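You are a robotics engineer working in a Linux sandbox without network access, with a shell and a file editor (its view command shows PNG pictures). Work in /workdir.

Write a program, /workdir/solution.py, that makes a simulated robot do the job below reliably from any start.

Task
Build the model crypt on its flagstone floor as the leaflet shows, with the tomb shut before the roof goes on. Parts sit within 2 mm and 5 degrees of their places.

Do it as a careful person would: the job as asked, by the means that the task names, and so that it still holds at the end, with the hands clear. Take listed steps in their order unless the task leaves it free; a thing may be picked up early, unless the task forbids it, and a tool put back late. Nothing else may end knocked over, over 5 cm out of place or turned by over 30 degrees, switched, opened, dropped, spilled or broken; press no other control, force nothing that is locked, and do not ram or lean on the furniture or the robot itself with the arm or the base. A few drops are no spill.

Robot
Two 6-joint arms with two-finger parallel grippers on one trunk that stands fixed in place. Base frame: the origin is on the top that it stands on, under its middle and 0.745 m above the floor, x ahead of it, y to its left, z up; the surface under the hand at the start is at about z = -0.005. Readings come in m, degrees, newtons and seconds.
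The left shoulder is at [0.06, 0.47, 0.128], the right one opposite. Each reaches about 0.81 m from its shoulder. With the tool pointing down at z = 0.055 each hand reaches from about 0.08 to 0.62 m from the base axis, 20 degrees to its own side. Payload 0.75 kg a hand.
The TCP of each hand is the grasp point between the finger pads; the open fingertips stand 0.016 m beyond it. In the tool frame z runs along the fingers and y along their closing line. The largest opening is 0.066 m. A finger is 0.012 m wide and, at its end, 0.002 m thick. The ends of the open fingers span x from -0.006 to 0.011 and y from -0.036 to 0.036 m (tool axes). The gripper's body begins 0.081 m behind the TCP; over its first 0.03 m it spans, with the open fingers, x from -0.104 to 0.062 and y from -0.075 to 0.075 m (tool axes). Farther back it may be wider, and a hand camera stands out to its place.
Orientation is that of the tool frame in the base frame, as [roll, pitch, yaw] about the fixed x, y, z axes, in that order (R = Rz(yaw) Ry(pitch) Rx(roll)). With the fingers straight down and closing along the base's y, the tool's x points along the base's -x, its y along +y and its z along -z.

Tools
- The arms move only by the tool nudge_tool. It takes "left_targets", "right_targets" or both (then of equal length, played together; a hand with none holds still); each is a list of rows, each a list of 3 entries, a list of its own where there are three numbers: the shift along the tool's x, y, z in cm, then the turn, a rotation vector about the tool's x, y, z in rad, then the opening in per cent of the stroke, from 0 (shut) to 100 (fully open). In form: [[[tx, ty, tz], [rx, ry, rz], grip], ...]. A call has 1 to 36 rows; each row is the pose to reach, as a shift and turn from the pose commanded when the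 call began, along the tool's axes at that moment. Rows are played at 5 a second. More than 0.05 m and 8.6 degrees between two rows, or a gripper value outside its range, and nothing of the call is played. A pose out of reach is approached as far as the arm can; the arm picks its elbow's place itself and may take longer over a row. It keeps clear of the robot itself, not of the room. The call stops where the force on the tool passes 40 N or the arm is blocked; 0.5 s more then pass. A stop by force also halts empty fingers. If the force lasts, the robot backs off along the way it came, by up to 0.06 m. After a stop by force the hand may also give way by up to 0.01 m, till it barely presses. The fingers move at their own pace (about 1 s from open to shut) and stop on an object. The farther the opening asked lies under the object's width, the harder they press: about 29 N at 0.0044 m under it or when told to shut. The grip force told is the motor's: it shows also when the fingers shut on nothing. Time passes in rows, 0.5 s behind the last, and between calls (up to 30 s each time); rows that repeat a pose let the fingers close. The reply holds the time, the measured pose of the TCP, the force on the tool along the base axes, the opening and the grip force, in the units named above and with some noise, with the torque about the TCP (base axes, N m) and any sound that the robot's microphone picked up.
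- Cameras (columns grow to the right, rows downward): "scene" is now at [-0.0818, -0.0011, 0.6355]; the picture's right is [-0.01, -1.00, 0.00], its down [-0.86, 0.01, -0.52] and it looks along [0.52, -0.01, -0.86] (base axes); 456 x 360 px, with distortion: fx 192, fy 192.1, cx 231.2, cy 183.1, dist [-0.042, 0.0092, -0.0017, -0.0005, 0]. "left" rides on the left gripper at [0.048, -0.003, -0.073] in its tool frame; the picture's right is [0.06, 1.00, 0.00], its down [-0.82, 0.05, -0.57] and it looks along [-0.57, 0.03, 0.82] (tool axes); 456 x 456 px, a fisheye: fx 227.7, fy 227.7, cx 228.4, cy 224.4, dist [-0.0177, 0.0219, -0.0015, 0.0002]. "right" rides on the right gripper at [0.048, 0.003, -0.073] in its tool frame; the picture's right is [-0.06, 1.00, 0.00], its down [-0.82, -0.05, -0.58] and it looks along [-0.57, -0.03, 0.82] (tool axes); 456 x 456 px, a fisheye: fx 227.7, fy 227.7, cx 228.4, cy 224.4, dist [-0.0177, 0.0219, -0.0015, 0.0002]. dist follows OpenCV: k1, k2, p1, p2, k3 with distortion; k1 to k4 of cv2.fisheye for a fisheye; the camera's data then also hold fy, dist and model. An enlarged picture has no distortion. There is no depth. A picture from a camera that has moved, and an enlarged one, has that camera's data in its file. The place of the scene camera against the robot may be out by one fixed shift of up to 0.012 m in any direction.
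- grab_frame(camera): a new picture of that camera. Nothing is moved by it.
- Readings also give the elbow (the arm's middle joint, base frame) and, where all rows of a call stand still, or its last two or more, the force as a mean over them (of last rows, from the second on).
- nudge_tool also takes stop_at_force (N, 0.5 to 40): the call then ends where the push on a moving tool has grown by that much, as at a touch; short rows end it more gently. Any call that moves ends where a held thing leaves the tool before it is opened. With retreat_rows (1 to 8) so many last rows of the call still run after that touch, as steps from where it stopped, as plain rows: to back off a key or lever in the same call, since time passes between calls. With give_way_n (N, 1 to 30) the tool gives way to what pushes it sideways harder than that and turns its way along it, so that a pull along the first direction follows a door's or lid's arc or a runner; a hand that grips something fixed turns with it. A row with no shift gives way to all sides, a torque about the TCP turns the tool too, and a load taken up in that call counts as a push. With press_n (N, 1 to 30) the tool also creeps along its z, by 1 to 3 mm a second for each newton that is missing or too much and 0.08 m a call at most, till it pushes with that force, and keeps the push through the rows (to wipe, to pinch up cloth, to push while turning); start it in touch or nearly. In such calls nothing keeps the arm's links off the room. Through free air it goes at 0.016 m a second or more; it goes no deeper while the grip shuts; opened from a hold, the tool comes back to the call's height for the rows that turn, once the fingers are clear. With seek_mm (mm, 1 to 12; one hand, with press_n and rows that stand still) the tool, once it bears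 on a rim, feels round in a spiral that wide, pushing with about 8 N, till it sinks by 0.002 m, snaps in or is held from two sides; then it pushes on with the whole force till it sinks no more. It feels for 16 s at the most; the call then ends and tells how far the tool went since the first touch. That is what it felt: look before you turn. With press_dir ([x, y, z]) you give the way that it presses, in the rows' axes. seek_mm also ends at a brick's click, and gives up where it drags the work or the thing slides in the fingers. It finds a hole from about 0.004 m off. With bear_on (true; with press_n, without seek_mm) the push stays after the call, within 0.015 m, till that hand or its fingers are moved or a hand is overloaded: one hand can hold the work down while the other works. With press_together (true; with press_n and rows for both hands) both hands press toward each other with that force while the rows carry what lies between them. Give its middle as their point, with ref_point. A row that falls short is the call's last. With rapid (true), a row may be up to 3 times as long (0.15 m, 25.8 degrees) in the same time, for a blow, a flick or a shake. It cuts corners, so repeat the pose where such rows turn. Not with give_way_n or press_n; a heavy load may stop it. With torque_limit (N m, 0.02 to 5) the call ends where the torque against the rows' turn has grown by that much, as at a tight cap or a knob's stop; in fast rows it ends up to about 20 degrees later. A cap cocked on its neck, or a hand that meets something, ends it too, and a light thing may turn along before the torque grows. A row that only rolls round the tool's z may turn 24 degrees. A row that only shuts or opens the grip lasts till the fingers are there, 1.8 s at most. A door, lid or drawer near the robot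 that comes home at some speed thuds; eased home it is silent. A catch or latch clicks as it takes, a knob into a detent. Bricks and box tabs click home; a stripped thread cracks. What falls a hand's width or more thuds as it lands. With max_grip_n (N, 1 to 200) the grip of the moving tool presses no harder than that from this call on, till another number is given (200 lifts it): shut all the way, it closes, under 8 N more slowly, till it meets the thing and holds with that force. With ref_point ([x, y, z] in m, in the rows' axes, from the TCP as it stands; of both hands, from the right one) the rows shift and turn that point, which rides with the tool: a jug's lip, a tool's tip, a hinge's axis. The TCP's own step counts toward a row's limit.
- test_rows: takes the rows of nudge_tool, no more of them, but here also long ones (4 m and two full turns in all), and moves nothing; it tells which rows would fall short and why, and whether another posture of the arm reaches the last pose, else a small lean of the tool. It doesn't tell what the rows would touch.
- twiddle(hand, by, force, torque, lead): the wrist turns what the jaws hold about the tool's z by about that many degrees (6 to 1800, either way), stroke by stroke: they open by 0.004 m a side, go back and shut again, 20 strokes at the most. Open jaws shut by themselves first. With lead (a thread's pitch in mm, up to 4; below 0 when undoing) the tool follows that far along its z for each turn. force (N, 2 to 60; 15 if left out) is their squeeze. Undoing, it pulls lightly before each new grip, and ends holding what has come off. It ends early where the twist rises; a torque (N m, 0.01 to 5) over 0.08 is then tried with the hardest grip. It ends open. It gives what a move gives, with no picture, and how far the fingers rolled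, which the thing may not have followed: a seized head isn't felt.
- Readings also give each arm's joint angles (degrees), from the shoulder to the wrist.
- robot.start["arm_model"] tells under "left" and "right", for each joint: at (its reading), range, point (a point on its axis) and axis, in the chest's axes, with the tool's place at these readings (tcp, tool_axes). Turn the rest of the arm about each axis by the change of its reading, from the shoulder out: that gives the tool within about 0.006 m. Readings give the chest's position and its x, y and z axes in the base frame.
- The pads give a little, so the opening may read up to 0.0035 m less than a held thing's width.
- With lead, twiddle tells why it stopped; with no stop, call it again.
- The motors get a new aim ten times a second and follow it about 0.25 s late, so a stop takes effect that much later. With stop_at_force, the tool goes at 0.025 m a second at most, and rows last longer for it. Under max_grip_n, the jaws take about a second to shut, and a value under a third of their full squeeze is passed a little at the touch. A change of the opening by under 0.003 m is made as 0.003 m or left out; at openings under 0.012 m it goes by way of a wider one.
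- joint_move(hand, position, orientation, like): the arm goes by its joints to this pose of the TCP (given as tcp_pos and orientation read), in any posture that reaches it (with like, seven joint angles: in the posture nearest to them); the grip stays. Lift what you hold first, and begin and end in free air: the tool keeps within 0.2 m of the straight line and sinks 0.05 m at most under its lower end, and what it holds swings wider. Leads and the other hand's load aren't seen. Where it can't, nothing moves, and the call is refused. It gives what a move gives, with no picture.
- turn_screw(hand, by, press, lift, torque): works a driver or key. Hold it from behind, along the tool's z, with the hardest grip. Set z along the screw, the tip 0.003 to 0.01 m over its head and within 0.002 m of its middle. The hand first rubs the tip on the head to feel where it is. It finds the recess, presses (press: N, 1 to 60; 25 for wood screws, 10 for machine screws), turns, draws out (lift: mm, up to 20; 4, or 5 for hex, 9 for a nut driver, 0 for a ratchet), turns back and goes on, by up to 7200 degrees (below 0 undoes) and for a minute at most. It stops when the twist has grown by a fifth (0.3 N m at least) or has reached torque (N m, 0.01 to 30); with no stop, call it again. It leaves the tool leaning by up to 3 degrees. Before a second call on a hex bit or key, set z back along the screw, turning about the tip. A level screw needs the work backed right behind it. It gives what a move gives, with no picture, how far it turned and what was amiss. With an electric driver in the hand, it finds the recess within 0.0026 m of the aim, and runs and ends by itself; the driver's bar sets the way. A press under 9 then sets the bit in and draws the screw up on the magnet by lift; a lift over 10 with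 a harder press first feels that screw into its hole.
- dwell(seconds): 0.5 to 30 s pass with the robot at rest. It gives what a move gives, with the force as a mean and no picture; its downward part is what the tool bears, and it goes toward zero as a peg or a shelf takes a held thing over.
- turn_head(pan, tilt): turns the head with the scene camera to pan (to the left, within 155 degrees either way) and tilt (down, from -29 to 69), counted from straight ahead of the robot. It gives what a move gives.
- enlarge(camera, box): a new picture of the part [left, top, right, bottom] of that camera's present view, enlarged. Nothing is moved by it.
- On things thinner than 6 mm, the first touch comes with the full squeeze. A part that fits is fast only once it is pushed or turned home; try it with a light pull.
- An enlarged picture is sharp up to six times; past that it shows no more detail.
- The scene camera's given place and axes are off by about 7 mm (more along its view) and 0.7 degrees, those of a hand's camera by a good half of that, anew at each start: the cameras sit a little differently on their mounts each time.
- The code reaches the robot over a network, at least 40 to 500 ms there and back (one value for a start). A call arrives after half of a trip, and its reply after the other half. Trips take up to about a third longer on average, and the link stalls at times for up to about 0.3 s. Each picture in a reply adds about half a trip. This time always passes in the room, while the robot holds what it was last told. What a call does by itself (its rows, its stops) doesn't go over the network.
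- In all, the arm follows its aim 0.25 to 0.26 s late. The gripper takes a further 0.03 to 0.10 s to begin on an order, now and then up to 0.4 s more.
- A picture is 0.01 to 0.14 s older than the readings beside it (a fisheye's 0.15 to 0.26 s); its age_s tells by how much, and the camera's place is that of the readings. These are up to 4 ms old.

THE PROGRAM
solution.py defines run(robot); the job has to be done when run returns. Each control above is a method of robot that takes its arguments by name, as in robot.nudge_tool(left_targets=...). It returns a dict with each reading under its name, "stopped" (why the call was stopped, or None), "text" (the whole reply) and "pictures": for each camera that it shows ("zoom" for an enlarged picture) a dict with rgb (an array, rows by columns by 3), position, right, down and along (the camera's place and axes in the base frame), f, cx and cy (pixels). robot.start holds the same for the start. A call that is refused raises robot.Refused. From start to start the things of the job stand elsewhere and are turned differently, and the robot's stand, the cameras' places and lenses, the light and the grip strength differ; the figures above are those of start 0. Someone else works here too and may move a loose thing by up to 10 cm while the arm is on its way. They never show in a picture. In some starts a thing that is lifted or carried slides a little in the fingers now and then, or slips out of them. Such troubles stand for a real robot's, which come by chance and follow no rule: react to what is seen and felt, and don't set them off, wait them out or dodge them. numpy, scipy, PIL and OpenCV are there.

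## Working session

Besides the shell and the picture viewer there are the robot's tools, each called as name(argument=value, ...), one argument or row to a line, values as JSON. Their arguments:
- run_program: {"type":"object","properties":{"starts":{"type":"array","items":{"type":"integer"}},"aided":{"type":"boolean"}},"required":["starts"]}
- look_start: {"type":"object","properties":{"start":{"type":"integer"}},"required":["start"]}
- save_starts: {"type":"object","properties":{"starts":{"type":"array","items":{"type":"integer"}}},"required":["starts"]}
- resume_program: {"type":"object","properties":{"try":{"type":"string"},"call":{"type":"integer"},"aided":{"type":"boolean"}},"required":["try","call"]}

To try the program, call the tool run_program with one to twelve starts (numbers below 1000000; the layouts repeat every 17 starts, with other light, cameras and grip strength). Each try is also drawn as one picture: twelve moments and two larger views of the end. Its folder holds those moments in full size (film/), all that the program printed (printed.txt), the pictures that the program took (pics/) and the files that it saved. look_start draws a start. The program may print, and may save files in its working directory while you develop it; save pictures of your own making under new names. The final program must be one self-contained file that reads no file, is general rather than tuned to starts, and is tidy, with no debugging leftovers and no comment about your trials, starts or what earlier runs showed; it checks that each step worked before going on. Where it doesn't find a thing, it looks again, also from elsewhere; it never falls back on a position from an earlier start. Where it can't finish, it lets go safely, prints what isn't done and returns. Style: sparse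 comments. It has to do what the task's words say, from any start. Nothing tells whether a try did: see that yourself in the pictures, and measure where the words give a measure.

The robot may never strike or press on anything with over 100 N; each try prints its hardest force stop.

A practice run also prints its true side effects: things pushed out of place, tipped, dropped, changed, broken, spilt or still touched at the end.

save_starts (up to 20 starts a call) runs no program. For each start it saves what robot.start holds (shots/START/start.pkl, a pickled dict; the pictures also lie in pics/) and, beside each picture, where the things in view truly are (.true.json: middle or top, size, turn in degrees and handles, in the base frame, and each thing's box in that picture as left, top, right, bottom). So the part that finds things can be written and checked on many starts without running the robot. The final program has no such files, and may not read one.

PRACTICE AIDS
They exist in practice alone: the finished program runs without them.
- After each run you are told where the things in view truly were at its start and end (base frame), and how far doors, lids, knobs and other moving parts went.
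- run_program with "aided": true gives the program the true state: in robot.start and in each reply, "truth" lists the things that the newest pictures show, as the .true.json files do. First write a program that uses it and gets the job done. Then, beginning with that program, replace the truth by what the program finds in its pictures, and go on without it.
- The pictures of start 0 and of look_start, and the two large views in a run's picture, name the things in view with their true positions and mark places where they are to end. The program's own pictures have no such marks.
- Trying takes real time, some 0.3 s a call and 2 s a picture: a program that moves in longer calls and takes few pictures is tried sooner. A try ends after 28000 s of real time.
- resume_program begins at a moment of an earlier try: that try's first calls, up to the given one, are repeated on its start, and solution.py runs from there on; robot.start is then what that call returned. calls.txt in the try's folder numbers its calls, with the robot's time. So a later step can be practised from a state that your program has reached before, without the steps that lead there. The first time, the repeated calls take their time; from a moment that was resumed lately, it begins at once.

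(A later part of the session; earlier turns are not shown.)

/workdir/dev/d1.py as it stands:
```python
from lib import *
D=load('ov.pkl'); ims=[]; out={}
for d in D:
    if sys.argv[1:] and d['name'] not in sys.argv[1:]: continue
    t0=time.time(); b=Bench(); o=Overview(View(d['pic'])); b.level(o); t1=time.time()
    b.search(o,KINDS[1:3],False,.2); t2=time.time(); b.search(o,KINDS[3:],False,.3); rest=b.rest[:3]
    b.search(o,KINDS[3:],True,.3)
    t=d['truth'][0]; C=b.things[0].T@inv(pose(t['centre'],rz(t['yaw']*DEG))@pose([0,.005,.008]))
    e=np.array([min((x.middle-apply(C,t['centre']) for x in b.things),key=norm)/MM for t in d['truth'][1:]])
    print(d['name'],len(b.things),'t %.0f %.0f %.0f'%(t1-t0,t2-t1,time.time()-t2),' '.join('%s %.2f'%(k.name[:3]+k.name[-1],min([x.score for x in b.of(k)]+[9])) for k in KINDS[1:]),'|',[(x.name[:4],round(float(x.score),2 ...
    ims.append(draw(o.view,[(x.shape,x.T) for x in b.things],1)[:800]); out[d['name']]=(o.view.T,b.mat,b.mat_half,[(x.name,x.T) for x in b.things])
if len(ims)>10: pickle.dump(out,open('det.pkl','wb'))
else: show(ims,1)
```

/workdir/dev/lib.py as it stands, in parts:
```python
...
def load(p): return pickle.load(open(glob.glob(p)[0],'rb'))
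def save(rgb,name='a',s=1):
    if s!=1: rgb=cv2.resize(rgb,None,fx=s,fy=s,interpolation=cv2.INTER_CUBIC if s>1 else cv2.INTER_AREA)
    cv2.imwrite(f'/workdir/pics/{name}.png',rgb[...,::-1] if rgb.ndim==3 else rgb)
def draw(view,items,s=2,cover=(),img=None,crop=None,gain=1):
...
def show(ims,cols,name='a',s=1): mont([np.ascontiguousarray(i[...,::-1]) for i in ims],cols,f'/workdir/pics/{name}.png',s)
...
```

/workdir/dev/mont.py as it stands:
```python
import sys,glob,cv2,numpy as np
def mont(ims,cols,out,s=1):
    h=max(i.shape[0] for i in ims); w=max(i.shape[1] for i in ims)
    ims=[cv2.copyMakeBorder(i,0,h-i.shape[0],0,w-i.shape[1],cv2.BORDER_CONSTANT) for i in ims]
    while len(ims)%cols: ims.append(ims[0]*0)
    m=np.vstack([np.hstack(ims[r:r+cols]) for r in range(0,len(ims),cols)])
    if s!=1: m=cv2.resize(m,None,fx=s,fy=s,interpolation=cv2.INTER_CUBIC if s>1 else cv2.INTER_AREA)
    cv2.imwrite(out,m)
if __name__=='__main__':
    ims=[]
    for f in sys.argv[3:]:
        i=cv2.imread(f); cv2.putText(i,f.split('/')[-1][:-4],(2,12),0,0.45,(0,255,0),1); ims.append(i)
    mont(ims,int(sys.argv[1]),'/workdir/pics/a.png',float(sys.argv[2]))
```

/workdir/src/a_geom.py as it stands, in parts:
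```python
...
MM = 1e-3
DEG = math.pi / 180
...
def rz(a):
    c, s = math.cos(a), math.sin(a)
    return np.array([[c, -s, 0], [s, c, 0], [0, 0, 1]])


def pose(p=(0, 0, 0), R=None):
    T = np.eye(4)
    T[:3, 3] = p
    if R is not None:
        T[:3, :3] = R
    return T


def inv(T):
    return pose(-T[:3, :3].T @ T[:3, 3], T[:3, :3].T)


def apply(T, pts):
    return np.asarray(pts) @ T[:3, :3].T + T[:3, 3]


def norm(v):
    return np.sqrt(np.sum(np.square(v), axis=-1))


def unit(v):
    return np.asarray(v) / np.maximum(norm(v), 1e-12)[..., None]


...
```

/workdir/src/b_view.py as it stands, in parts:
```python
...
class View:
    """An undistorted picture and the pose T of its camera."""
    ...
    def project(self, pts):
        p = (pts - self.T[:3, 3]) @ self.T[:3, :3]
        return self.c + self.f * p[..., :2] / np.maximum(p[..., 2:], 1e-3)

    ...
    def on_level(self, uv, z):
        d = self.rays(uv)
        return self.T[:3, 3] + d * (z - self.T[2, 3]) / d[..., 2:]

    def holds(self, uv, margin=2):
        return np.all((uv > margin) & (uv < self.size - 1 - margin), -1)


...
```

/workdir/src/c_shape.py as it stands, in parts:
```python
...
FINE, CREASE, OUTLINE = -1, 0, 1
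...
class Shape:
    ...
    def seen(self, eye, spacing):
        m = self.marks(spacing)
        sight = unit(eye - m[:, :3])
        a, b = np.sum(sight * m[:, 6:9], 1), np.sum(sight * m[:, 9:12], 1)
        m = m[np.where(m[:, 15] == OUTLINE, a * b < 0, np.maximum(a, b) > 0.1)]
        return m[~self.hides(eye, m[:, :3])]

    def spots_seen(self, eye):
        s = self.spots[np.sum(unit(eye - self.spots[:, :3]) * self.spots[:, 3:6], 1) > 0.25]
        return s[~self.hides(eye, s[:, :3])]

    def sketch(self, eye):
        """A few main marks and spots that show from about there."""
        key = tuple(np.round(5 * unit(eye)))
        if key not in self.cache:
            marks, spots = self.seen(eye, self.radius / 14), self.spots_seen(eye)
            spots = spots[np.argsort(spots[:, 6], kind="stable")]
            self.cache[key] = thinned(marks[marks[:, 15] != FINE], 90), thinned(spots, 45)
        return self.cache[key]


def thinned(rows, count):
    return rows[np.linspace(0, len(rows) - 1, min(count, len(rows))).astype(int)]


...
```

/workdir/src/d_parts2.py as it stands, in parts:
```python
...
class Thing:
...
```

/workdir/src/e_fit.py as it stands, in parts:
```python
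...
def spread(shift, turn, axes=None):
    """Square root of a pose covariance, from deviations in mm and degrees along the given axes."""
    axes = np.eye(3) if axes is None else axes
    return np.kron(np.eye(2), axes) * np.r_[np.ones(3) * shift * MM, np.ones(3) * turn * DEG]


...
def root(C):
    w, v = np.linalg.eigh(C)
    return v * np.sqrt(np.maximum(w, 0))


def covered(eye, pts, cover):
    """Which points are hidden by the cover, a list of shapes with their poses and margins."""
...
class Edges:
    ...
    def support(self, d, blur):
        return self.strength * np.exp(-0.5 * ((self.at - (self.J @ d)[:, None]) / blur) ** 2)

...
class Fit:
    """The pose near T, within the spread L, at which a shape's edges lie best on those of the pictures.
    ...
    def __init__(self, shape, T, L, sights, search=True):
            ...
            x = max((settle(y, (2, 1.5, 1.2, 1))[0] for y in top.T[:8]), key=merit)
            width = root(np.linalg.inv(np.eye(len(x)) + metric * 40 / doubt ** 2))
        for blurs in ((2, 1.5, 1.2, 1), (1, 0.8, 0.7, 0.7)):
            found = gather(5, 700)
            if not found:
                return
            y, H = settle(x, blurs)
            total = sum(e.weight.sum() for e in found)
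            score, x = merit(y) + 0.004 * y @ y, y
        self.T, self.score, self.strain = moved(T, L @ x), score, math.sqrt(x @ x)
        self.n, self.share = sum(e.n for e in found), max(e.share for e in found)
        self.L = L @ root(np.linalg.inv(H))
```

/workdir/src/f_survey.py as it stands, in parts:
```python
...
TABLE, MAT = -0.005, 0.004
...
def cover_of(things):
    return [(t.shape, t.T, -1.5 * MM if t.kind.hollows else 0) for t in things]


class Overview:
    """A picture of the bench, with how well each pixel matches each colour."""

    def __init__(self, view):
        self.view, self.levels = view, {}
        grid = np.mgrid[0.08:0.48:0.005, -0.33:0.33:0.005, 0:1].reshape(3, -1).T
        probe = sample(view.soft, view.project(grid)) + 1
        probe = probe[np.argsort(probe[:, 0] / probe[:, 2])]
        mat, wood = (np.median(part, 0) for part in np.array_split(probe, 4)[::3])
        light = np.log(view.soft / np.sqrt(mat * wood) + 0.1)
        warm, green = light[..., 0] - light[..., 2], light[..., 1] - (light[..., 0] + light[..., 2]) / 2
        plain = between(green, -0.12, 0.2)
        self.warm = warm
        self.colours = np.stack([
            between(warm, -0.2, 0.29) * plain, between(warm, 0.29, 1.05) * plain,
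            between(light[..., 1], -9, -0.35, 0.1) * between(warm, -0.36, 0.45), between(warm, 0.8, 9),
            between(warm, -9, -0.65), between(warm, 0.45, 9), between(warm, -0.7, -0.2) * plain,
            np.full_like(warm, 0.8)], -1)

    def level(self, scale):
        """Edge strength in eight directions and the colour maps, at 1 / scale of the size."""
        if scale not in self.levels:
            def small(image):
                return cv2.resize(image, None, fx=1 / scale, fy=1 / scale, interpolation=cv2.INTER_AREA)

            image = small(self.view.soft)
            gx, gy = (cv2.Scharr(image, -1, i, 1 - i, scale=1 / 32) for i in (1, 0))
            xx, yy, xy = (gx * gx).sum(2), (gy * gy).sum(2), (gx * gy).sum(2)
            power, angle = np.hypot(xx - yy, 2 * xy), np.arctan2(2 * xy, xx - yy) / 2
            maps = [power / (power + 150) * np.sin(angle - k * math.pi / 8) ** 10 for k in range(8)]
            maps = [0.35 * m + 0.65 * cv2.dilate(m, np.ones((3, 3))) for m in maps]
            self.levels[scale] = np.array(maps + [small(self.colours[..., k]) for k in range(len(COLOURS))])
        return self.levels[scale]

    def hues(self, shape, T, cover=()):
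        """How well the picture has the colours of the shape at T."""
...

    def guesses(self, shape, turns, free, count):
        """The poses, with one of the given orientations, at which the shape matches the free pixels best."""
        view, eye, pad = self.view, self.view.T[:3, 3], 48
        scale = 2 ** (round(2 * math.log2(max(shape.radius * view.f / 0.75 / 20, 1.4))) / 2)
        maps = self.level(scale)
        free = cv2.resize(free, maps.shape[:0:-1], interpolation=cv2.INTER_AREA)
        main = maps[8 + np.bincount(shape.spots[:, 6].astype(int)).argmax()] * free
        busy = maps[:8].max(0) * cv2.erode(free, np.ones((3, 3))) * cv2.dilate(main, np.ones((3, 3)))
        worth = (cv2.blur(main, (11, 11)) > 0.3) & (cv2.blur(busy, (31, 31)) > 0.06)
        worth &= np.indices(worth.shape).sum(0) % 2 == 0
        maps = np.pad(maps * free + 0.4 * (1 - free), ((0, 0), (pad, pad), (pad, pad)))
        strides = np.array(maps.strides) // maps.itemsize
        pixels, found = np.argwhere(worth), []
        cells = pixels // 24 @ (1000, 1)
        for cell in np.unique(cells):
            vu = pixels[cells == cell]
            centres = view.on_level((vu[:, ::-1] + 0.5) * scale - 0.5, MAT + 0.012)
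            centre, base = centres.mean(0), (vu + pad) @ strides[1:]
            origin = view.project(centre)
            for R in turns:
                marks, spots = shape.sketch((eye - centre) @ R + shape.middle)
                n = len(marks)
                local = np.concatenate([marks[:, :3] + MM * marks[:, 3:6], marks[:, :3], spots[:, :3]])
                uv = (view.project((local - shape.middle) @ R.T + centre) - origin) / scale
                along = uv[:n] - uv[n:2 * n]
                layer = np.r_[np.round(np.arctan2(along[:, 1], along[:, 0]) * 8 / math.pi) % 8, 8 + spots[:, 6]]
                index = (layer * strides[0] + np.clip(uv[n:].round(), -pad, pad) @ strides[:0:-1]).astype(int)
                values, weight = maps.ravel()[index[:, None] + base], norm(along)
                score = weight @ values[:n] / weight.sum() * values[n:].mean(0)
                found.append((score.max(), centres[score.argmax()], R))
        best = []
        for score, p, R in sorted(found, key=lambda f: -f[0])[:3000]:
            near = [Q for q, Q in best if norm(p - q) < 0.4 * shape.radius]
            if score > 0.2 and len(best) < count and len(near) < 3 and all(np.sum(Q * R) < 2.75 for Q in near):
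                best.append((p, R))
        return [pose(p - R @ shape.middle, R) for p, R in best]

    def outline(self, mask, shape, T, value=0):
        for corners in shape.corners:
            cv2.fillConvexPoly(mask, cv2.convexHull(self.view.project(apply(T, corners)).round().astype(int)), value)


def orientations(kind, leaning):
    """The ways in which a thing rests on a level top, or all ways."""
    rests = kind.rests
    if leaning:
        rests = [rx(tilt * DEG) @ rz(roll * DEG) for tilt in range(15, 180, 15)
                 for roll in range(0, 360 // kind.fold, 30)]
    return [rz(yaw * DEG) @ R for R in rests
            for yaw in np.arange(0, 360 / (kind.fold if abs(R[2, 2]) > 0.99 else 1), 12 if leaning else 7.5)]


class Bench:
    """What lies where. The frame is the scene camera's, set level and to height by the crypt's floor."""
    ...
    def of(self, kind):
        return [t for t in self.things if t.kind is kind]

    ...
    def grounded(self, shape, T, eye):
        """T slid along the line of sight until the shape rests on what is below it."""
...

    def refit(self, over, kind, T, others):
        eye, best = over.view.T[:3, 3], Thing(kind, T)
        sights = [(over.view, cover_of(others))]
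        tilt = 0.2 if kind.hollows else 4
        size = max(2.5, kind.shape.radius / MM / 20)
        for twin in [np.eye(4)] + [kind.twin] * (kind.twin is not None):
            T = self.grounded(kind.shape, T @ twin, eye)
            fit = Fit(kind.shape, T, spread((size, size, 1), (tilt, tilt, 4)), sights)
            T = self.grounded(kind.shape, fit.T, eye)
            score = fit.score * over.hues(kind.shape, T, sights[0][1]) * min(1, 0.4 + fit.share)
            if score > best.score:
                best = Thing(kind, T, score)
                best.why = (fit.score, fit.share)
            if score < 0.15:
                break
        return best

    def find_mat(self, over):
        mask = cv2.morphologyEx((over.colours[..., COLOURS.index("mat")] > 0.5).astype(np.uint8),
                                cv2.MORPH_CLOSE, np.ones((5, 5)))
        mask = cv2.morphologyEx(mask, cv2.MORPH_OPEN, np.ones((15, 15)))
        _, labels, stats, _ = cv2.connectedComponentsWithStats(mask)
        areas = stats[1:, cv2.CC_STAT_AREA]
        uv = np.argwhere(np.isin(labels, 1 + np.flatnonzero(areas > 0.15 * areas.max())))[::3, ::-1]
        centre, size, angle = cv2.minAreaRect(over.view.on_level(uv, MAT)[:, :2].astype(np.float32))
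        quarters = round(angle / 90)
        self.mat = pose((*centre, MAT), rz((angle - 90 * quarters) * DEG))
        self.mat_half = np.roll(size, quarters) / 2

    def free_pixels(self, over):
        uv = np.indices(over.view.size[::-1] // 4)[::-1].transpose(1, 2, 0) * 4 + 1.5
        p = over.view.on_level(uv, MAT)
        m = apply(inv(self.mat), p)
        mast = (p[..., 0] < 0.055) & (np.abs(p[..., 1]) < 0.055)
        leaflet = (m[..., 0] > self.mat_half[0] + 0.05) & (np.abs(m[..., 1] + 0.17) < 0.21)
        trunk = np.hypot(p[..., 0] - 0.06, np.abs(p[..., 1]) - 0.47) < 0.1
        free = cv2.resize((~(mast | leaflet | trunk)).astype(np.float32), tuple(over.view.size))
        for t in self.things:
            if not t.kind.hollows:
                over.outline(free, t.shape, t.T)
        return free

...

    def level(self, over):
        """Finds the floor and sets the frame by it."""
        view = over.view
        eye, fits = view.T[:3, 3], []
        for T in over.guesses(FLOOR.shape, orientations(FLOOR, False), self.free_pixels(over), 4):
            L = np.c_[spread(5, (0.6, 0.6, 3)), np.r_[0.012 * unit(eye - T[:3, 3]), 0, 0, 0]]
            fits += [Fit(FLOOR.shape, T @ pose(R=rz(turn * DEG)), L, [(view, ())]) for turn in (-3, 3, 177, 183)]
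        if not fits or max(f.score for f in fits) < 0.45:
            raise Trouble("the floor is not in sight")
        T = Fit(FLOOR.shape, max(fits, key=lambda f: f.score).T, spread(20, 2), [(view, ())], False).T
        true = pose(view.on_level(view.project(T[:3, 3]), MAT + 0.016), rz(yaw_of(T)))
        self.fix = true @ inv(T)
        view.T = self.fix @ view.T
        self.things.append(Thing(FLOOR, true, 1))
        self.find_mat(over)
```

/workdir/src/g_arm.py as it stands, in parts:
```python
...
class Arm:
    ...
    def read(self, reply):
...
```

View /workdir/pics/a.png

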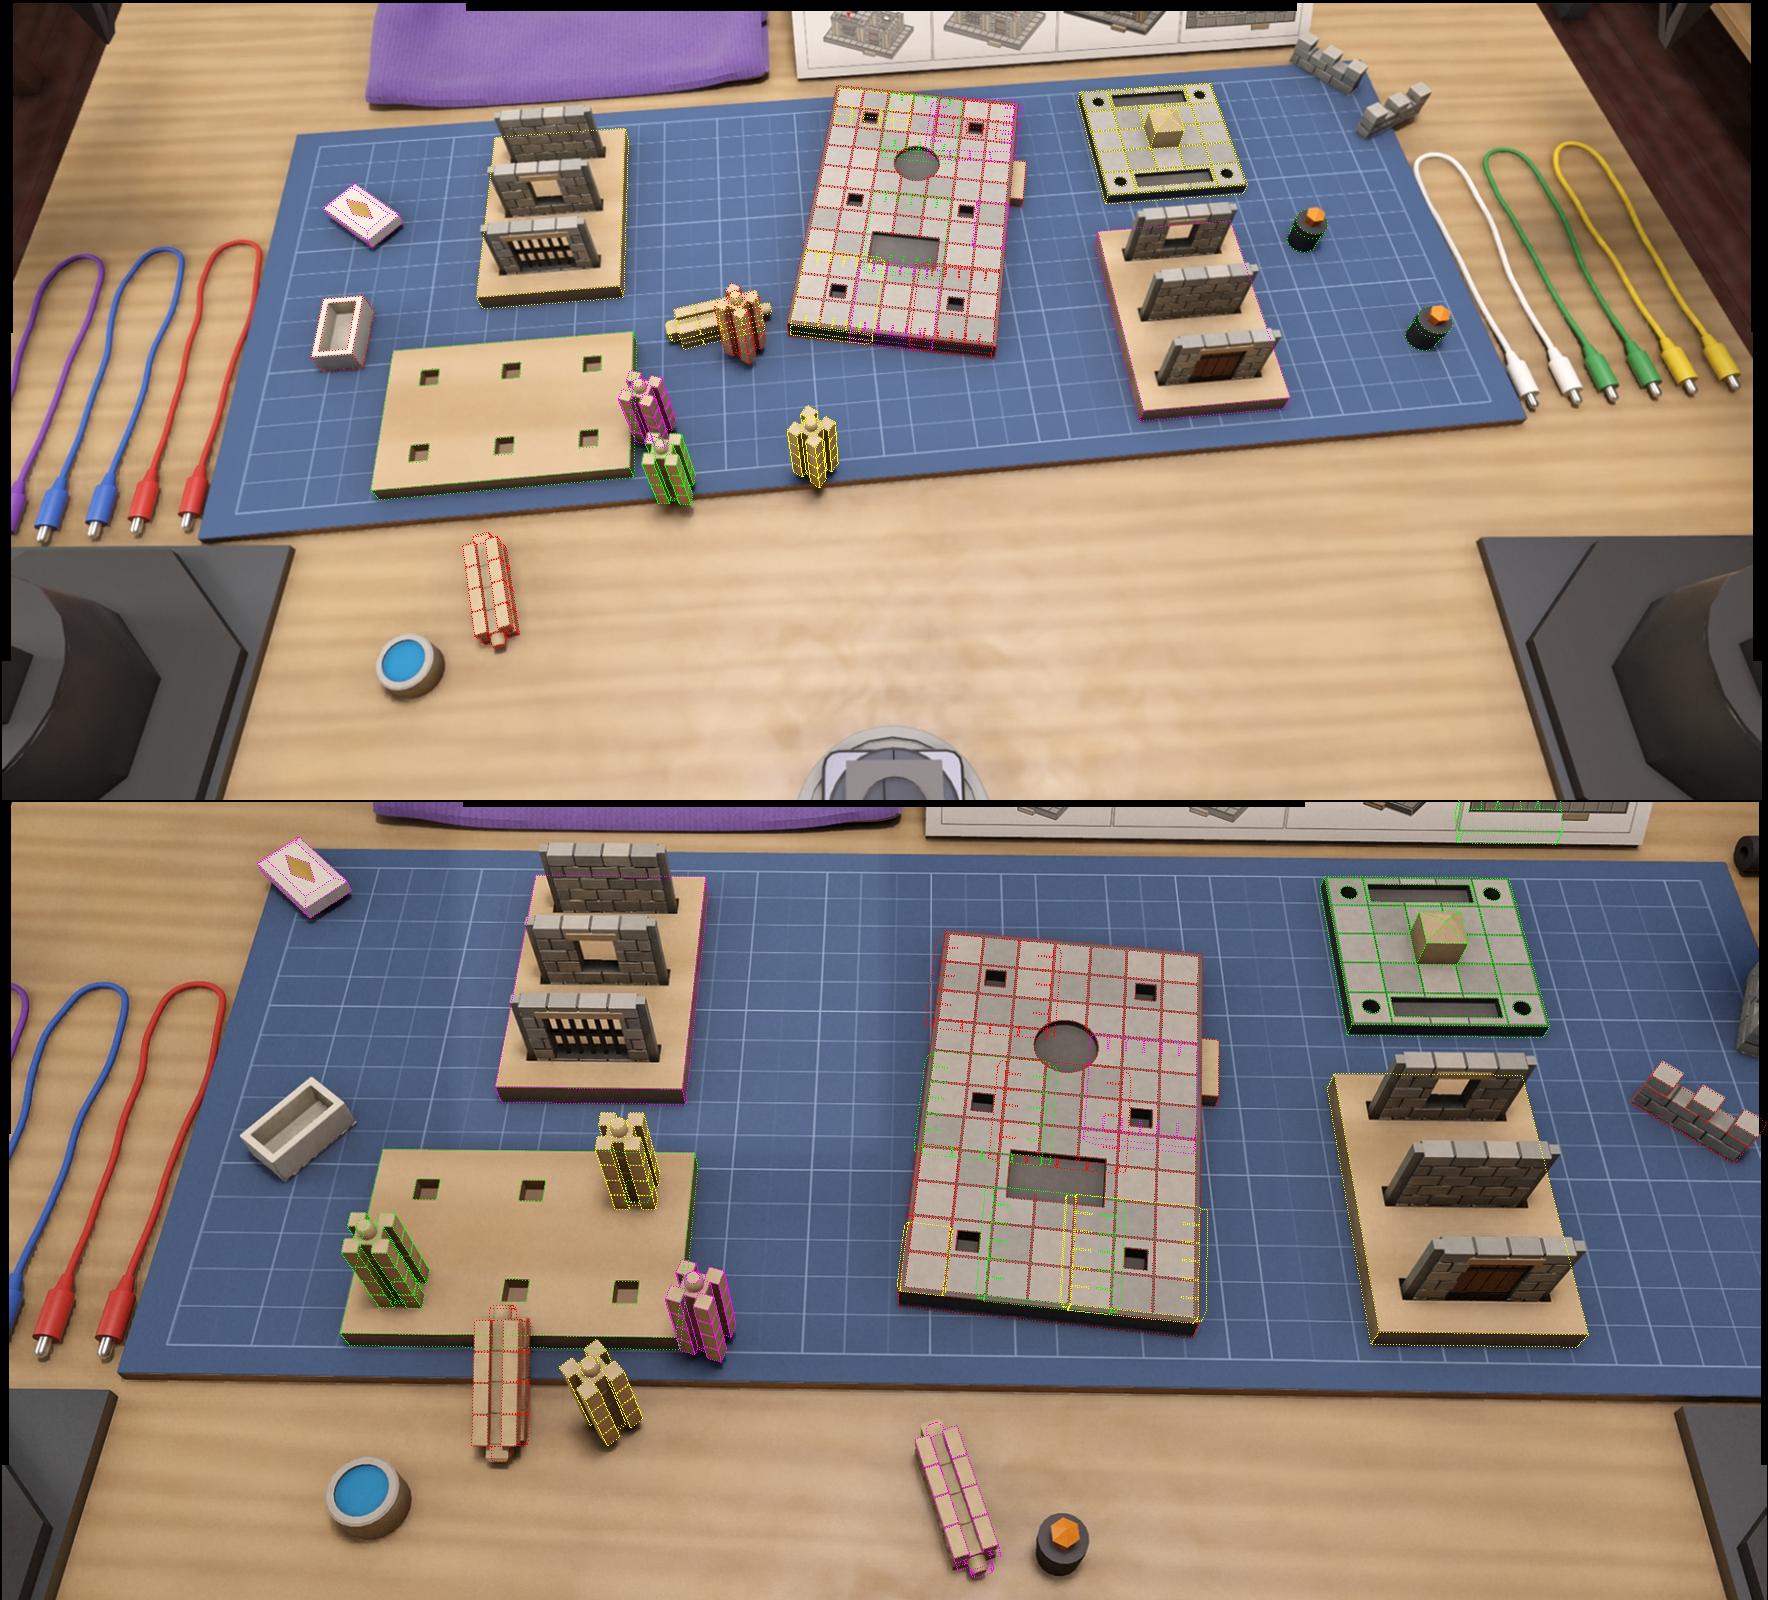

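```bash
cd /workdir && python3 - <<'EOF'
s=open('src/e_fit.py').read()
s=s.replace('''        self.L = L @ root(np.linalg.inv(H))
''','''        self.L = L @ root(np.linalg.inv(H))
        self.edges = found[0]
''').replace('''            score, x = merit(y) + 0.004 * y @ y, y
''','''            self.hits = found[0].support(L @ (y - x), 1.0).max(1)
            score, x = merit(y) + 0.004 * y @ y, y
''')
open('src/e_fit.py','w').write(s)
s=open('src/f_survey.py').read()
a=s.index("    def refit("); b=s.index("    def find_mat")
s=s[:a]+'''    def try_on(self, over, kind, T):
        """The thing as it fits the picture near T, and its twin."""
        eye, found = over.view.T[:3, 3], []
        tilt = 0.2 if kind.hollows else 4
        size = max(2.5, kind.shape.radius / MM / 20)
        for twin in [np.eye(4)] + [kind.twin] * (kind.twin is not None):
            fit = Fit(kind.shape, self.grounded(kind.shape, T @ twin, eye), spread((size, size, 1), (tilt, tilt, 4)),
                      [(over.view, cover_of(self.things))])
            T = self.grounded(kind.shape, fit.T, eye)
            thing = Thing(kind, T)
            if fit.score < 0.2 or not self.in_bounds(thing.middle, 0.015):
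                break
            found.append((thing, fit))
        return found

'''+s[b:]
a=s.index("    def free_pixels("); b=s.index("    def level(self, over)")
s=s[:a]+'''    def in_bounds(self, p, slack):
        m = apply(inv(self.mat), p)
        mast = (p[..., 0] < 0.055) & (np.abs(p[..., 1]) < 0.055)
        leaflet = (m[..., 0] > self.mat_half[0] + slack) & (np.abs(m[..., 1] + 0.17) < 0.22)
        trunk = np.hypot(p[..., 0] - 0.06, np.abs(p[..., 1]) - 0.47) < 0.1
        return ~(mast | leaflet | trunk)

    def free_pixels(self, over):
        uv = np.indices(over.view.size[::-1] // 4)[::-1].transpose(1, 2, 0) * 4 + 1.5
        free = self.in_bounds(over.view.on_level(uv, MAT), 0.05)
        free = cv2.resize(free.astype(np.float32), tuple(over.view.size))
        for t in self.things:
            if not t.kind.hollows:
                over.outline(free, t.shape, t.T)
        return free

    def search(self, over, kinds, leaning, least):
        """Adds the things of these kinds that are missing and match the picture well enough."""
        def missing(kind):
            return kind.count - len(self.of(kind))

        free = self.free_pixels(over)
        found = [pair for kind in kinds if missing(kind)
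                 for T in over.guesses(kind.shape, orientations(kind, leaning), free, 5 + 4 * missing(kind))
                 for pair in self.try_on(over, kind, T)]
        new = None
        self.rest = []
        while found:
            for thing, fit in found:
                if new is None or norm(thing.middle - new.middle) < 1.6 * (thing.shape.radius + new.shape.radius):
                    thing.score = over.merit(thing, fit, cover_of(self.things))
            new, _ = found.pop(int(np.argmax([thing.score for thing, _ in found])))
            if new.score < least:
                self.rest.append(new)
                break
            if missing(new.kind):
                over.explain(new, cover_of(self.things))
                self.things.append(new)
            else:
                self.rest.append(new)

'''+s[b:]
s=s.replace('''    def guesses(''','''    def explain(self, thing, cover):
        """Notes the thing's edges, so that they don't count for another."""
        eye = self.view.T[:3, 3]
        marks = thing.shape.seen(apply(inv(thing.T), eye), MM)
        marks = marks[~covered(eye, apply(thing.T, marks[:, :3]), cover)]
        a, b = (self.view.project(apply(thing.T, marks[:, :3] + k * MM * marks[:, 3:6])) for k in (0, 1))
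        keep = self.view.holds(a, 3)
        (u, v), way = a[keep].round().astype(int).T, direction(b - a)[keep]
        for du, dv in itertools.product(range(-2, 3), repeat=2):
            self.known[v + dv, u + du] |= sum(1 << (way + k) % 8 for k in (-1, 0, 1)).astype(np.uint8)
        self.levels = {}

    def merit(self, thing, fit, cover):
        """The share of the thing's edges that shows and that nothing else explains, times its match in colour."""
        e = fit.edges
        shown = e.weight * ~covered(self.view.T[:3, 3], apply(thing.T, e.marks[:, :3]), cover)
        u, v = e.uv.round().astype(int).T
        fresh = 1 - (self.known[v, u] >> (direction(e.normal) + 4) % 8 & 1)
        share = fit.share * shown.sum() / e.weight.sum()
        return shown @ (fit.hits * fresh) / (shown.sum() + 10) * self.hues(thing.shape, thing.T, cover) * min(1, 0.4 + share)

    def guesses(''')
s=s.replace('''class Overview:''','''def direction(along):
    return np.round(np.arctan2(along[:, 1], along[:, 0]) * 8 / math.pi).astype(int) % 8


class Overview:''')
s=s.replace("np.round(np.arctan2(along[:, 1], along[:, 0]) * 8 / math.pi) % 8, 8 + spots","direction(along), 8 + spots")
s=s.replace("self.warm = warm\n","self.warm, self.known = warm, np.zeros(warm.shape, np.uint8)\n")
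s=s.replace('''            maps = [0.35 * m + 0.65''','''            maps = [m * (small((self.known >> k & 1).astype(np.float32)) < 0.2) for k, m in enumerate(maps)]
            maps = [0.35 * m + 0.65''')
s=s.replace('''        self.find_mat(over)
''','''        over.explain(self.things[-1], ())
        self.find_mat(over)
''')
open('src/f_survey.py','w').write(s)
EOF
cd dev; rm -f ../pics/a.png; export OMP_NUM_THREADS=1 OPENBLAS_NUM_THREADS=1; python3 d1.py
```

```text
Still running in the background as job /tmp/bash_jobs.1000/a534792bf1e3 (pid 2693).
```

```bash
cat /tmp/bash_jobs.1000/a534792bf1e3/stdout /tmp/bash_jobs.1000/a534792bf1e3/stderr; top -bn1 | head -12
```

```text
top - 22:38:19 up 58 min,  0 users,  load average: 1.00, 0.91, 0.58
Tasks: 83 total, 2 running, 81 sleep, 0 d-sleep, 0 stopped, 0 zombie
%Cpu(s): 50.0 us,  0.0 sy,  0.0 ni, 50.0 id,  0.0 wa,  0.0 hi,  0.0 si,  0.0 st 
MiB Mem :   3984.7 total,   3219.9 free,    810.4 used,    156.9 buff/cache     
MiB Swap:      0.0 total,      0.0 free,      0.0 used.   3174.4 avail Mem 

  PID USER      PR  NI    VIRT    RES    SHR S  %CPU  %MEM     TIME+ COMMAND
 2697 agent     20   0  959520 585740  51440 R  99.1  14.4   9:49.44 python3.13
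    1 root      10 -10   65388  13460  10192 S   0.0   0.3   0:10.58 process_a+
    2 root      20   0       0      0      0 S   0.0   0.0   0:00.00 kthreadd
    3 root      20   0       0      0      0 S   0.0   0.0   0:00.00 pool_work+
    4 root       0 -20       0      0      0 I   0.0   0.0   0:00.00 kworker/R+
```

```bash
cd /workdir/dev; sed -i '1s/^/import os; os.environ["OMP_NUM_THREADS"]=os.environ["OPENBLAS_NUM_THREADS"]="1"\n/' lib.py; python3 -m cProfile -s tottime d1.py 104 | head -24 | cut -c1-150; cat /tmp/bash_jobs.1000/a534792bf1e3/stdout /tmp/bash_jobs.1000/a534792bf1e3/stderr
```

```text
104 23 t 1 2 85 pilk 0.75 walk 0.55 roof 0.59 wall 0.43 batt 0.45 tomb 0.71 lidd 0.57 well 9.00 brar 0.50 pilr 0.36 | [('lid', 0.38), ('pill', 0.29)] 
         56995987 function calls (56981292 primitive calls) in 88.801 seconds

   Ordered by: internal time

   ncalls  tottime  percall  cumtime  percall filename:lineno(function)
       13   33.714    2.593   78.793    6.061 f_survey.py:86(guesses)
   606016    6.988    0.000    6.988    0.000 b_view.py:17(project)
  3756609    6.732    0.000    6.732    0.000 {method 'reduce' of 'numpy.ufunc' objects}
   608574    4.440    0.000    6.411    0.000 _index_tricks_impl.py:344(__getitem__)
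  1774599    3.172    0.000    9.870    0.000 a_geom.py:58(norm)
   601083    2.996    0.000    4.409    0.000 f_survey.py:16(direction)
   600486    2.054    0.000    8.801    0.000 c_shape.py:121(sketch)
   609565    2.049    0.000    4.666    0.000 _methods.py:117(_mean)
  1798894    1.646    0.000    5.044    0.000 fromnumeric.py:69(_wrapreduction)
   614196    1.555    0.000    4.740    0.000 a_geom.py:62(unit)
  1798890    1.451    0.000    6.751    0.000 fromnumeric.py:2338(sum)
  1804489    1.276    0.000    1.276    0.000 {method 'round' of 'numpy.ndarray' objects}
   612456    1.186    0.000    1.186    0.000 _methods.py:98(_clip)
     1744    1.003    0.001    2.380    0.001 e_fit.py:78(scores)
     4002    1.001    0.000    1.058    0.000 _shape_base_impl.py:61(take_along_axis)
       13    0.953    0.073    1.418    0.109 f_survey.py:39(level)
  1867327    0.882    0.000    3.610    0.000 fromnumeric.py:51(_wrapfunc)
     9206    0.880    0.000    1.302    0.000 c_shape.py:93(hides)
```

```bash
kill -- -$(cat /tmp/bash_jobs.1000/a534792bf1e3/pid); cd /workdir && python3 - <<'EOF'
s=open('src/f_survey.py').read()
a=s.index("    def guesses("); b=s.index("    def outline(")
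s=s[:a]+'''    def guesses(self, shape, turns, free, count):
        """The poses, with one of the given orientations, at which the shape matches the free pixels best."""
        view, eye, pad = self.view, self.view.T[:3, 3], 40
        scale = 2 ** (round(2 * math.log2(max(shape.radius * view.f / eye[2] / 21, 1.4))) / 2)
        maps = self.level(scale)
        free = cv2.resize(free, maps.shape[:0:-1], interpolation=cv2.INTER_AREA)
        main = maps[8 + np.bincount(shape.spots[:, 6].astype(int)).argmax()] * free
        near = cv2.erode(free, np.ones((3, 3))) * cv2.dilate(main, np.ones((3, 3)))
        busy = np.array([cv2.blur(m * near, (25, 25)) for m in maps[:8]])
        busy = np.min([busy[k] + busy[k - 1] + busy[k - 2] + busy[k - 3] for k in range(8)], 0)
        worth = (cv2.blur(main, (11, 11)) > 0.2) * (cv2.blur(main, (25, 25)) > 0.2) * busy
        pixels = np.argwhere((worth > 0.08) & (np.indices(worth.shape).sum(0) % 2 == 0))
        cells = pixels // 20 @ (1000, 1)
        maps = np.pad(maps * free + 0.4 * (1 - free), ((0, 0), (pad, pad), (pad, pad)))
        strides = np.array(maps.strides) // maps.itemsize
        sketches, found = {}, []
        groups = sorted((pixels[cells == cell] for cell in np.unique(cells)), key=lambda vu: -worth[tuple(vu.T)].max())
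        for vu in groups[:25000 // len(turns)]:
            centres = view.on_level((vu[:, ::-1] + 0.5) * scale - 0.5, MAT + 0.012)
            centre = centres.mean(0)
            key = tuple(np.round(4 * unit(eye - centre)))
            if key not in sketches:
                sketches[key] = np.array([shape.sketch(eye - centre, R) for R in turns])
            sketch = sketches[key]
            J = (view.project(centre + MM * np.eye(3)) - view.project(centre)) / (MM * scale)
            along, colour = sketch[..., 3:6] @ J, sketch[..., 6].astype(int)
            index = np.where(colour < 0, direction(along), 8 + colour) * strides[0]
            index += np.clip(np.round(sketch[..., :3] @ J), -pad, pad).astype(int) @ strides[:0:-1]
            weights = np.stack([norm(along), colour >= 0], 1).astype(np.float32)
            values = maps.take(index[..., None] + (vu + pad) @ strides[1:])
            score = (weights / weights.sum(2, keepdims=True) @ values).prod(1)
            found += [(score[k].max(), centres[score[k].argmax()], turns[k]) for k in np.argsort(-score.max(1))[:12]]
        best = []
        for score, p, R in sorted(found, key=lambda f: -f[0]):
            close = [Q for q, Q in best if math.dist(p, q) < 0.4 * shape.radius]
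            if score > 0.2 and len(best) < count and len(close) < 3 and all(np.sum(Q * R) < 2.75 for Q in close):
                best.append((p, R))
        self.dbg.append(len(groups))
        return [pose(p - R @ shape.middle, R) for p, R in best]

'''+s[b:]
s=s.replace("along[:, 1], along[:, 0]) * 8","along[..., 1], along[..., 0]) * 8").replace("self.view, self.levels = view, {}","self.view, self.levels = view, {}\n        self.dbg = []")
s=s.replace("12 if leaning else 7.5","15 if leaning else 7.5 if kind.hollows else 10")
open('src/f_survey.py','w').write(s)
s=open('src/c_shape.py').read()
a=s.index("    def sketch("); b=s.index("def thinned")
s=s[:a]+'''    def sketch(self, sight, R):
        """64 marks and 32 spots that show when the shape is turned by R: offset, tangent, colour or -1."""
        key = tuple(np.round(5 * unit(sight @ R)))
        if key not in self.cache:
            eye = sight @ R + self.middle
            marks, spots = self.seen(eye, self.radius / 14), self.spots_seen(eye)
            marks, spots = thinned(marks[marks[:, 15] != FINE], 64), thinned(spots[np.argsort(spots[:, 6])], 32)
            rows = np.zeros((96, 7)) - np.eye(7)[6]
            rows[:len(marks), :6] = np.c_[marks[:, :3] - self.middle, marks[:, 3:6]]
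            rows[64:64 + len(spots), [0, 1, 2, 6]] = np.c_[spots[:, :3] - self.middle, spots[:, 6]]
            self.cache[key] = rows
        rows = self.cache[key]
        return np.hstack([rows[:, :3] @ R.T, rows[:, 3:6] @ R.T, rows[:, 6:]])


'''+s[b:]
open('src/c_shape.py','w').write(s)
s=open('src/a_geom.py').read()
s=s.replace("return np.sqrt(np.sum(np.square(v), axis=-1))","return np.sqrt(np.einsum(\"...i,...i\", v, v))")
open('src/a_geom.py','w').write(s)
EOF
cat > dev/d1.py <<'EOF'
from lib import *
from multiprocessing import Pool
cv2.setNumThreads(1)
def one(d):
    t0=time.time(); b=Bench(); o=Overview(View(d['pic'])); b.level(o); t1=time.time()
    b.search(o,KINDS[1:3],False,.25); b.search(o,KINDS[3:5],False,.4); t2=time.time(); b.search(o,KINDS[3:],False,.42); rest=b.rest[:2];t3=time.time()
    b.search(o,KINDS[3:],True,.3)
    t=d['truth'][0]; C=b.things[0].T@inv(pose(t['centre'],rz(t['yaw']*DEG))@pose([0,.005,.008]))
    e=np.array([min((x.middle-apply(C,t['centre']) for x in b.things),key=norm)/MM for t in d['truth'][1:]])
    print(d['name'],len(b.things),'t %.0f %.0f %.0f %.0f'%(t1-t0,t2-t1,t3-t2,time.time()-t3),' '.join('%s%.0f'%(k.name[:3],100*min([x.score for x in b.of(k)]+[9]) if len(b.of(k))==k.count else -1) for k in KINDS[1:]),'|',[(x.name[:4],round(float(x.score),2)) for x in rest],np.abs(e).max(0).round(1),o.dbg if sys.argv[1:] else '',flush=True)
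    return draw(o.view,[(x.shape,x.T) for x in b.things],1)[:800],(o.view.T,b.mat,b.mat_half,[(x.name,x.T) for x in b.things])
D=[d for d in load('ov.pkl') if not sys.argv[1:] or d['name'] in sys.argv[1:]]
R=Pool(2).map(one,D,1)
if len(R)>10: pickle.dump({d['name']:r[1] for d,r in zip(D,R)},open('det.pkl','wb'))
else: show([r[0] for r in R],1)
EOF
cd dev; sed -i 's/    rests = kind.rests$/    rests = list(kind.rests)/; s/        rests = \[rx(tilt/        rests += [rx(tilt/' ../src/f_survey.py; timeout 200 python3 d1.py 104 116;  timeout 300 python3 d1.py
```

```text
116 21 t 1 3 7 4 pil81 wal51 roo66 wal-1 bat49 tom73 lid62 wel-1 bra45 pil43 | [('batt', 0.42)] [144.   78.   25.7] [18, 74, 74, 37, 97, 93, 148, 148, 148, 225, 136, 196, 78, 183]
104 20 t 1 3 8 5 pil75 wal55 roo59 wal-1 bat44 tom71 lid57 wel45 bra50 pil-1 | [('batt', 0.4)] [121.9  49.7  25.8] [12, 70, 70, 67, 95, 90, 153, 228, 153, 228, 134, 292, 81, 287]
103 23 t 1 3 8 2 pil70 wal52 roo58 wal-1 bat51 tom70 lid59 wel51 bra43 pil44 | [('batt', 0.41)] [49.4 10.8 25.9] 
102 21 t 1 3 8 6 pil74 wal54 roo61 wal-1 bat51 tom69 lid62 wel-1 bra-1 pil31 | [('well', 0.41)] [ 45.5 112.3  15.7] 
104 21 t 1 3 7 5 pil75 wal55 roo59 wal38 bat45 tom71 lid57 wel45 bra49 pil-1 | [('pill', 0.38)] [121.9  49.5  25.8] 
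105 20 t 1 3 7 5 pil75 wal53 roo63 wal-1 bat50 tom73 lid62 wel43 bra51 pil-1 | [('batt', 0.41)] [46.2 56.3 25.7] 
106 21 t 1 3 7 3 pil81 wal55 roo63 wal-1 bat53 tom63 lid60 wel34 bra43 pil44 | [('lid', 0.3)] [98.8 22.4 25.5] 
107 21 t 1 3 7 5 pil71 wal55 roo62 wal-1 bat56 tom68 lid62 wel61 bra34 pil38 | [('pill', 0.38)] [50.1 16.6 25.6] 
108 20 t 1 3 7 6 pil76 wal53 roo63 wal-1 bat56 tom70 lid60 wel-1 bra41 pil40 | [('braz', 0.41)] [78.2 25.9 33. ] 
109 18 t 1 3 7 5 pil82 wal51 roo67 wal-1 bat52 tom75 lid63 wel-1 bra43 pil-1 | [('pill', 0.4)] [50.7 76.4 25.6] 
110 21 t 1 3 6 3 pil74 wal56 roo59 wal-1 bat50 tom71 lid61 wel49 bra47 pil41 | [('pill', 0.42)] [50.7  4.8 25.8] 
111 23 t 1 2 6 2 pil62 wal50 roo61 wal-1 bat56 tom69 lid57 wel63 bra43 pil43 | [('batt', 0.4)] [50.4 11.8 25.7] 
112 22 t 1 2 6 5 pil82 wal56 roo64 wal-1 bat57 tom70 lid65 wel31 bra52 pil31 | [('pill', 0.41)] [71.9 65.7 14.4] 
113 22 t 1 3 6 5 pil74 wal60 roo68 wal-1 bat37 tom70 lid62 wel47 bra50 pil43 | [('batt', 0.4)] [48.6  4.9 25.7] 
114 20 t 1 3 7 5 pil72 wal56 roo59 wal-1 bat51 tom57 lid65 wel-1 bra45 pil31 | [('pill', 0.4)] [49.9 29.8 25.7] 
115 17 t 1 3 7 5 pil61 wal55 roo69 wal-1 bat-1 tom68 lid64 wel-1 bra-1 pil45 | [('wall', 0.29)] [51.7 56.2 25.6] 
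116 22 t 1 3 7 2 pil81 wal51 roo66 wal-1 bat49 tom73 lid62 wel44 bra45 pil43 | [('batt', 0.42)] [51.2  2.7 25.7] 
117 19 t 1 3 7 5 pil81 wal52 roo70 wal-1 bat-1 tom70 lid62 wel53 bra-1 pil49 | [('lid', 0.33)] [50.1 10.8 25.5] 
118 21 t 1 3 6 5 pil70 wal52 roo61 wal-1 bat52 tom67 lid59 wel-1 bra39 pil32 | [('braz', 0.39)] [ 53.9 106.2  12.1] 
20 22 t 1 3 7 6 pil75 wal51 roo54 wal-1 bat37 tom72 lid59 wel44 bra47 pil-1 | [('batt', 0.42)] [47.9 55.6 25.6] 
21 21 t 1 3 7 4 pil80 wal56 roo62 wal-1 bat53 tom68 lid60 wel43 bra43 pil33 | [('pill', 0.41)] [51.1 26.8 25. ] 
27 21 t 1 3 7 5 pil79 wal55 roo60 wal-1 bat53 tom67 lid62 wel41 bra48 pil39 | [('pill', 0.4)] [48.2 19.1 25.5] 
30 20 t 1 3 7 5 pil61 wal54 roo59 wal-1 bat49 tom71 lid58 wel44 bra-1 pil-1 | [('pill', 0.42)] [51.5 42.8 25.6] 
31 21 t 1 3 6 3 pil81 wal55 roo67 wal-1 bat51 tom73 lid64 wel43 bra-1 pil43 | [('batt', 0.41)] [48.6 11.8 25.5] 
```

```bash
cd /workdir/dev; rm -f ../pics/a.png; cat > t1.py <<'EOF'
from lib import *
d=[d for d in load('ov.pkl') if d['name']=='109'][0]
b=Bench(); o=Overview(View(d['pic'])); b.level(o); b.search(o,KINDS[1:4],False,.25)
im=o.view.rgb.copy()
for kind,n,c in ((WALL,29,(255,0,0)),(WELL,9,(0,255,0)),(PILLAR,29,(255,0,255))):
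    G=o.guesses(kind.shape,orientations(kind,False),b.free_pixels(o),n); print(kind.name)
    for i,T in enumerate(G):
        uv=o.view.project(apply(T,kind.shape.vertices)); cv2.polylines(im,[cv2.convexHull(uv.astype(np.int32))],True,c); cv2.putText(im,str(i),tuple(uv.mean(0).astype(int)),0,.5,c)
        r=b.try_on(o,kind,T)
        print(i,[('%.2f %.2f %.2f %.2f'%(f.score,f.share,o.hues(t.shape,t.T),o.merit(t,f,cover_of(b.things)))) for t,f in r][:1],end='; ')
save(im[:800])
EOF
python3 t1.py
```

```text
wall
0 ['0.46 1.00 0.47 0.20']; 1 ['0.33 0.89 0.50 0.16']; 2 []; 3 ['0.55 0.86 0.60 0.33']; 4 ['0.46 1.00 0.56 0.27']; 5 ['0.33 0.88 0.54 0.16']; 6 []; 7 ['0.40 1.00 1.00 0.09']; 8 []; 9 ['0.22 1.00 0.84 0.18']; 10 []; 11 []; 12 []; 13 ['0.41 1.00 1.00 0.09']; 14 []; 15 []; 16 []; 17 []; 18 []; 19 []; 20 ['0.24 1.00 0.89 0.21']; 21 ['0.24 0.99 0.85 0.20']; 22 ['0.29 1.00 0.38 0.11']; 23 ['0.42 1.00 1.00 0.09']; 24 ['0.30 1.00 0.98 0.02']; 25 []; 26 []; 27 ['0.33 1.00 0.98 0.02']; 28 ['0.32 0.92 0.36 0.11']; well
0 ['0.41 1.00 0.97 0.37']; 1 ['0.40 1.00 0.94 0.35']; 2 ['0.39 1.00 0.98 0.35']; 3 ['0.31 1.00 0.98 0.28']; 4 ['0.40 1.00 0.83 0.30']; 5 ['0.39 1.00 0.85 0.31']; 6 ['0.27 0.99 0.93 0.23']; 7 ['0.26 1.00 0.86 0.20']; 8 ['0.34 1.00 0.72 0.22']; pillar
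0 ['0.61 1.00 0.92 0.55']; 1 ['0.63 1.00 0.94 0.58']; 2 ['0.60 1.00 0.94 0.55']; 3 ['0.62 1.00 0.91 0.56']; 4 ['0.50 1.00 0.90 0.44']; 5 ['0.25 1.00 0.88 0.21']; 6 ['0.20 1.00 0.97 0.19']; 7 ['0.57 1.00 0.91 0.51']; 8 ['0.48 1.00 0.85 0.40']; 9 ['0.52 1.00 0.84 0.43']; 10 ['0.50 1.00 0.81 0.40']; 11 ['0.21 1.00 0.79 0.16']; 12 ['0.30 1.00 0.73 0.22']; 13 ['0.29 0.99 0.81 0.23']; 14 ['0.29 1.00 0.72 0.20']; 15 []; 16 ['0.24 1.00 0.79 0.19']; 17 ['0.26 0.95 0.84 0.21']; 18 ['0.52 1.00 0.87 0.44']; 19 ['0.26 1.00 0.83 0.21']; 20 ['0.33 0.93 0.90 0.30']; 21 ['0.34 1.00 0.87 0.30']; 22 ['0.26 1.00 0.71 0.18']; 23 ['0.24 1.00 0.71 0.17']; 24 ['0.26 1.00 0.70 0.18']; 25 ['0.22 1.00 0.70 0.15']; 26 []; 27 ['0.24 1.00 0.78 0.18']; 28 ['0.31 1.00 0.81 0.24']; 
```

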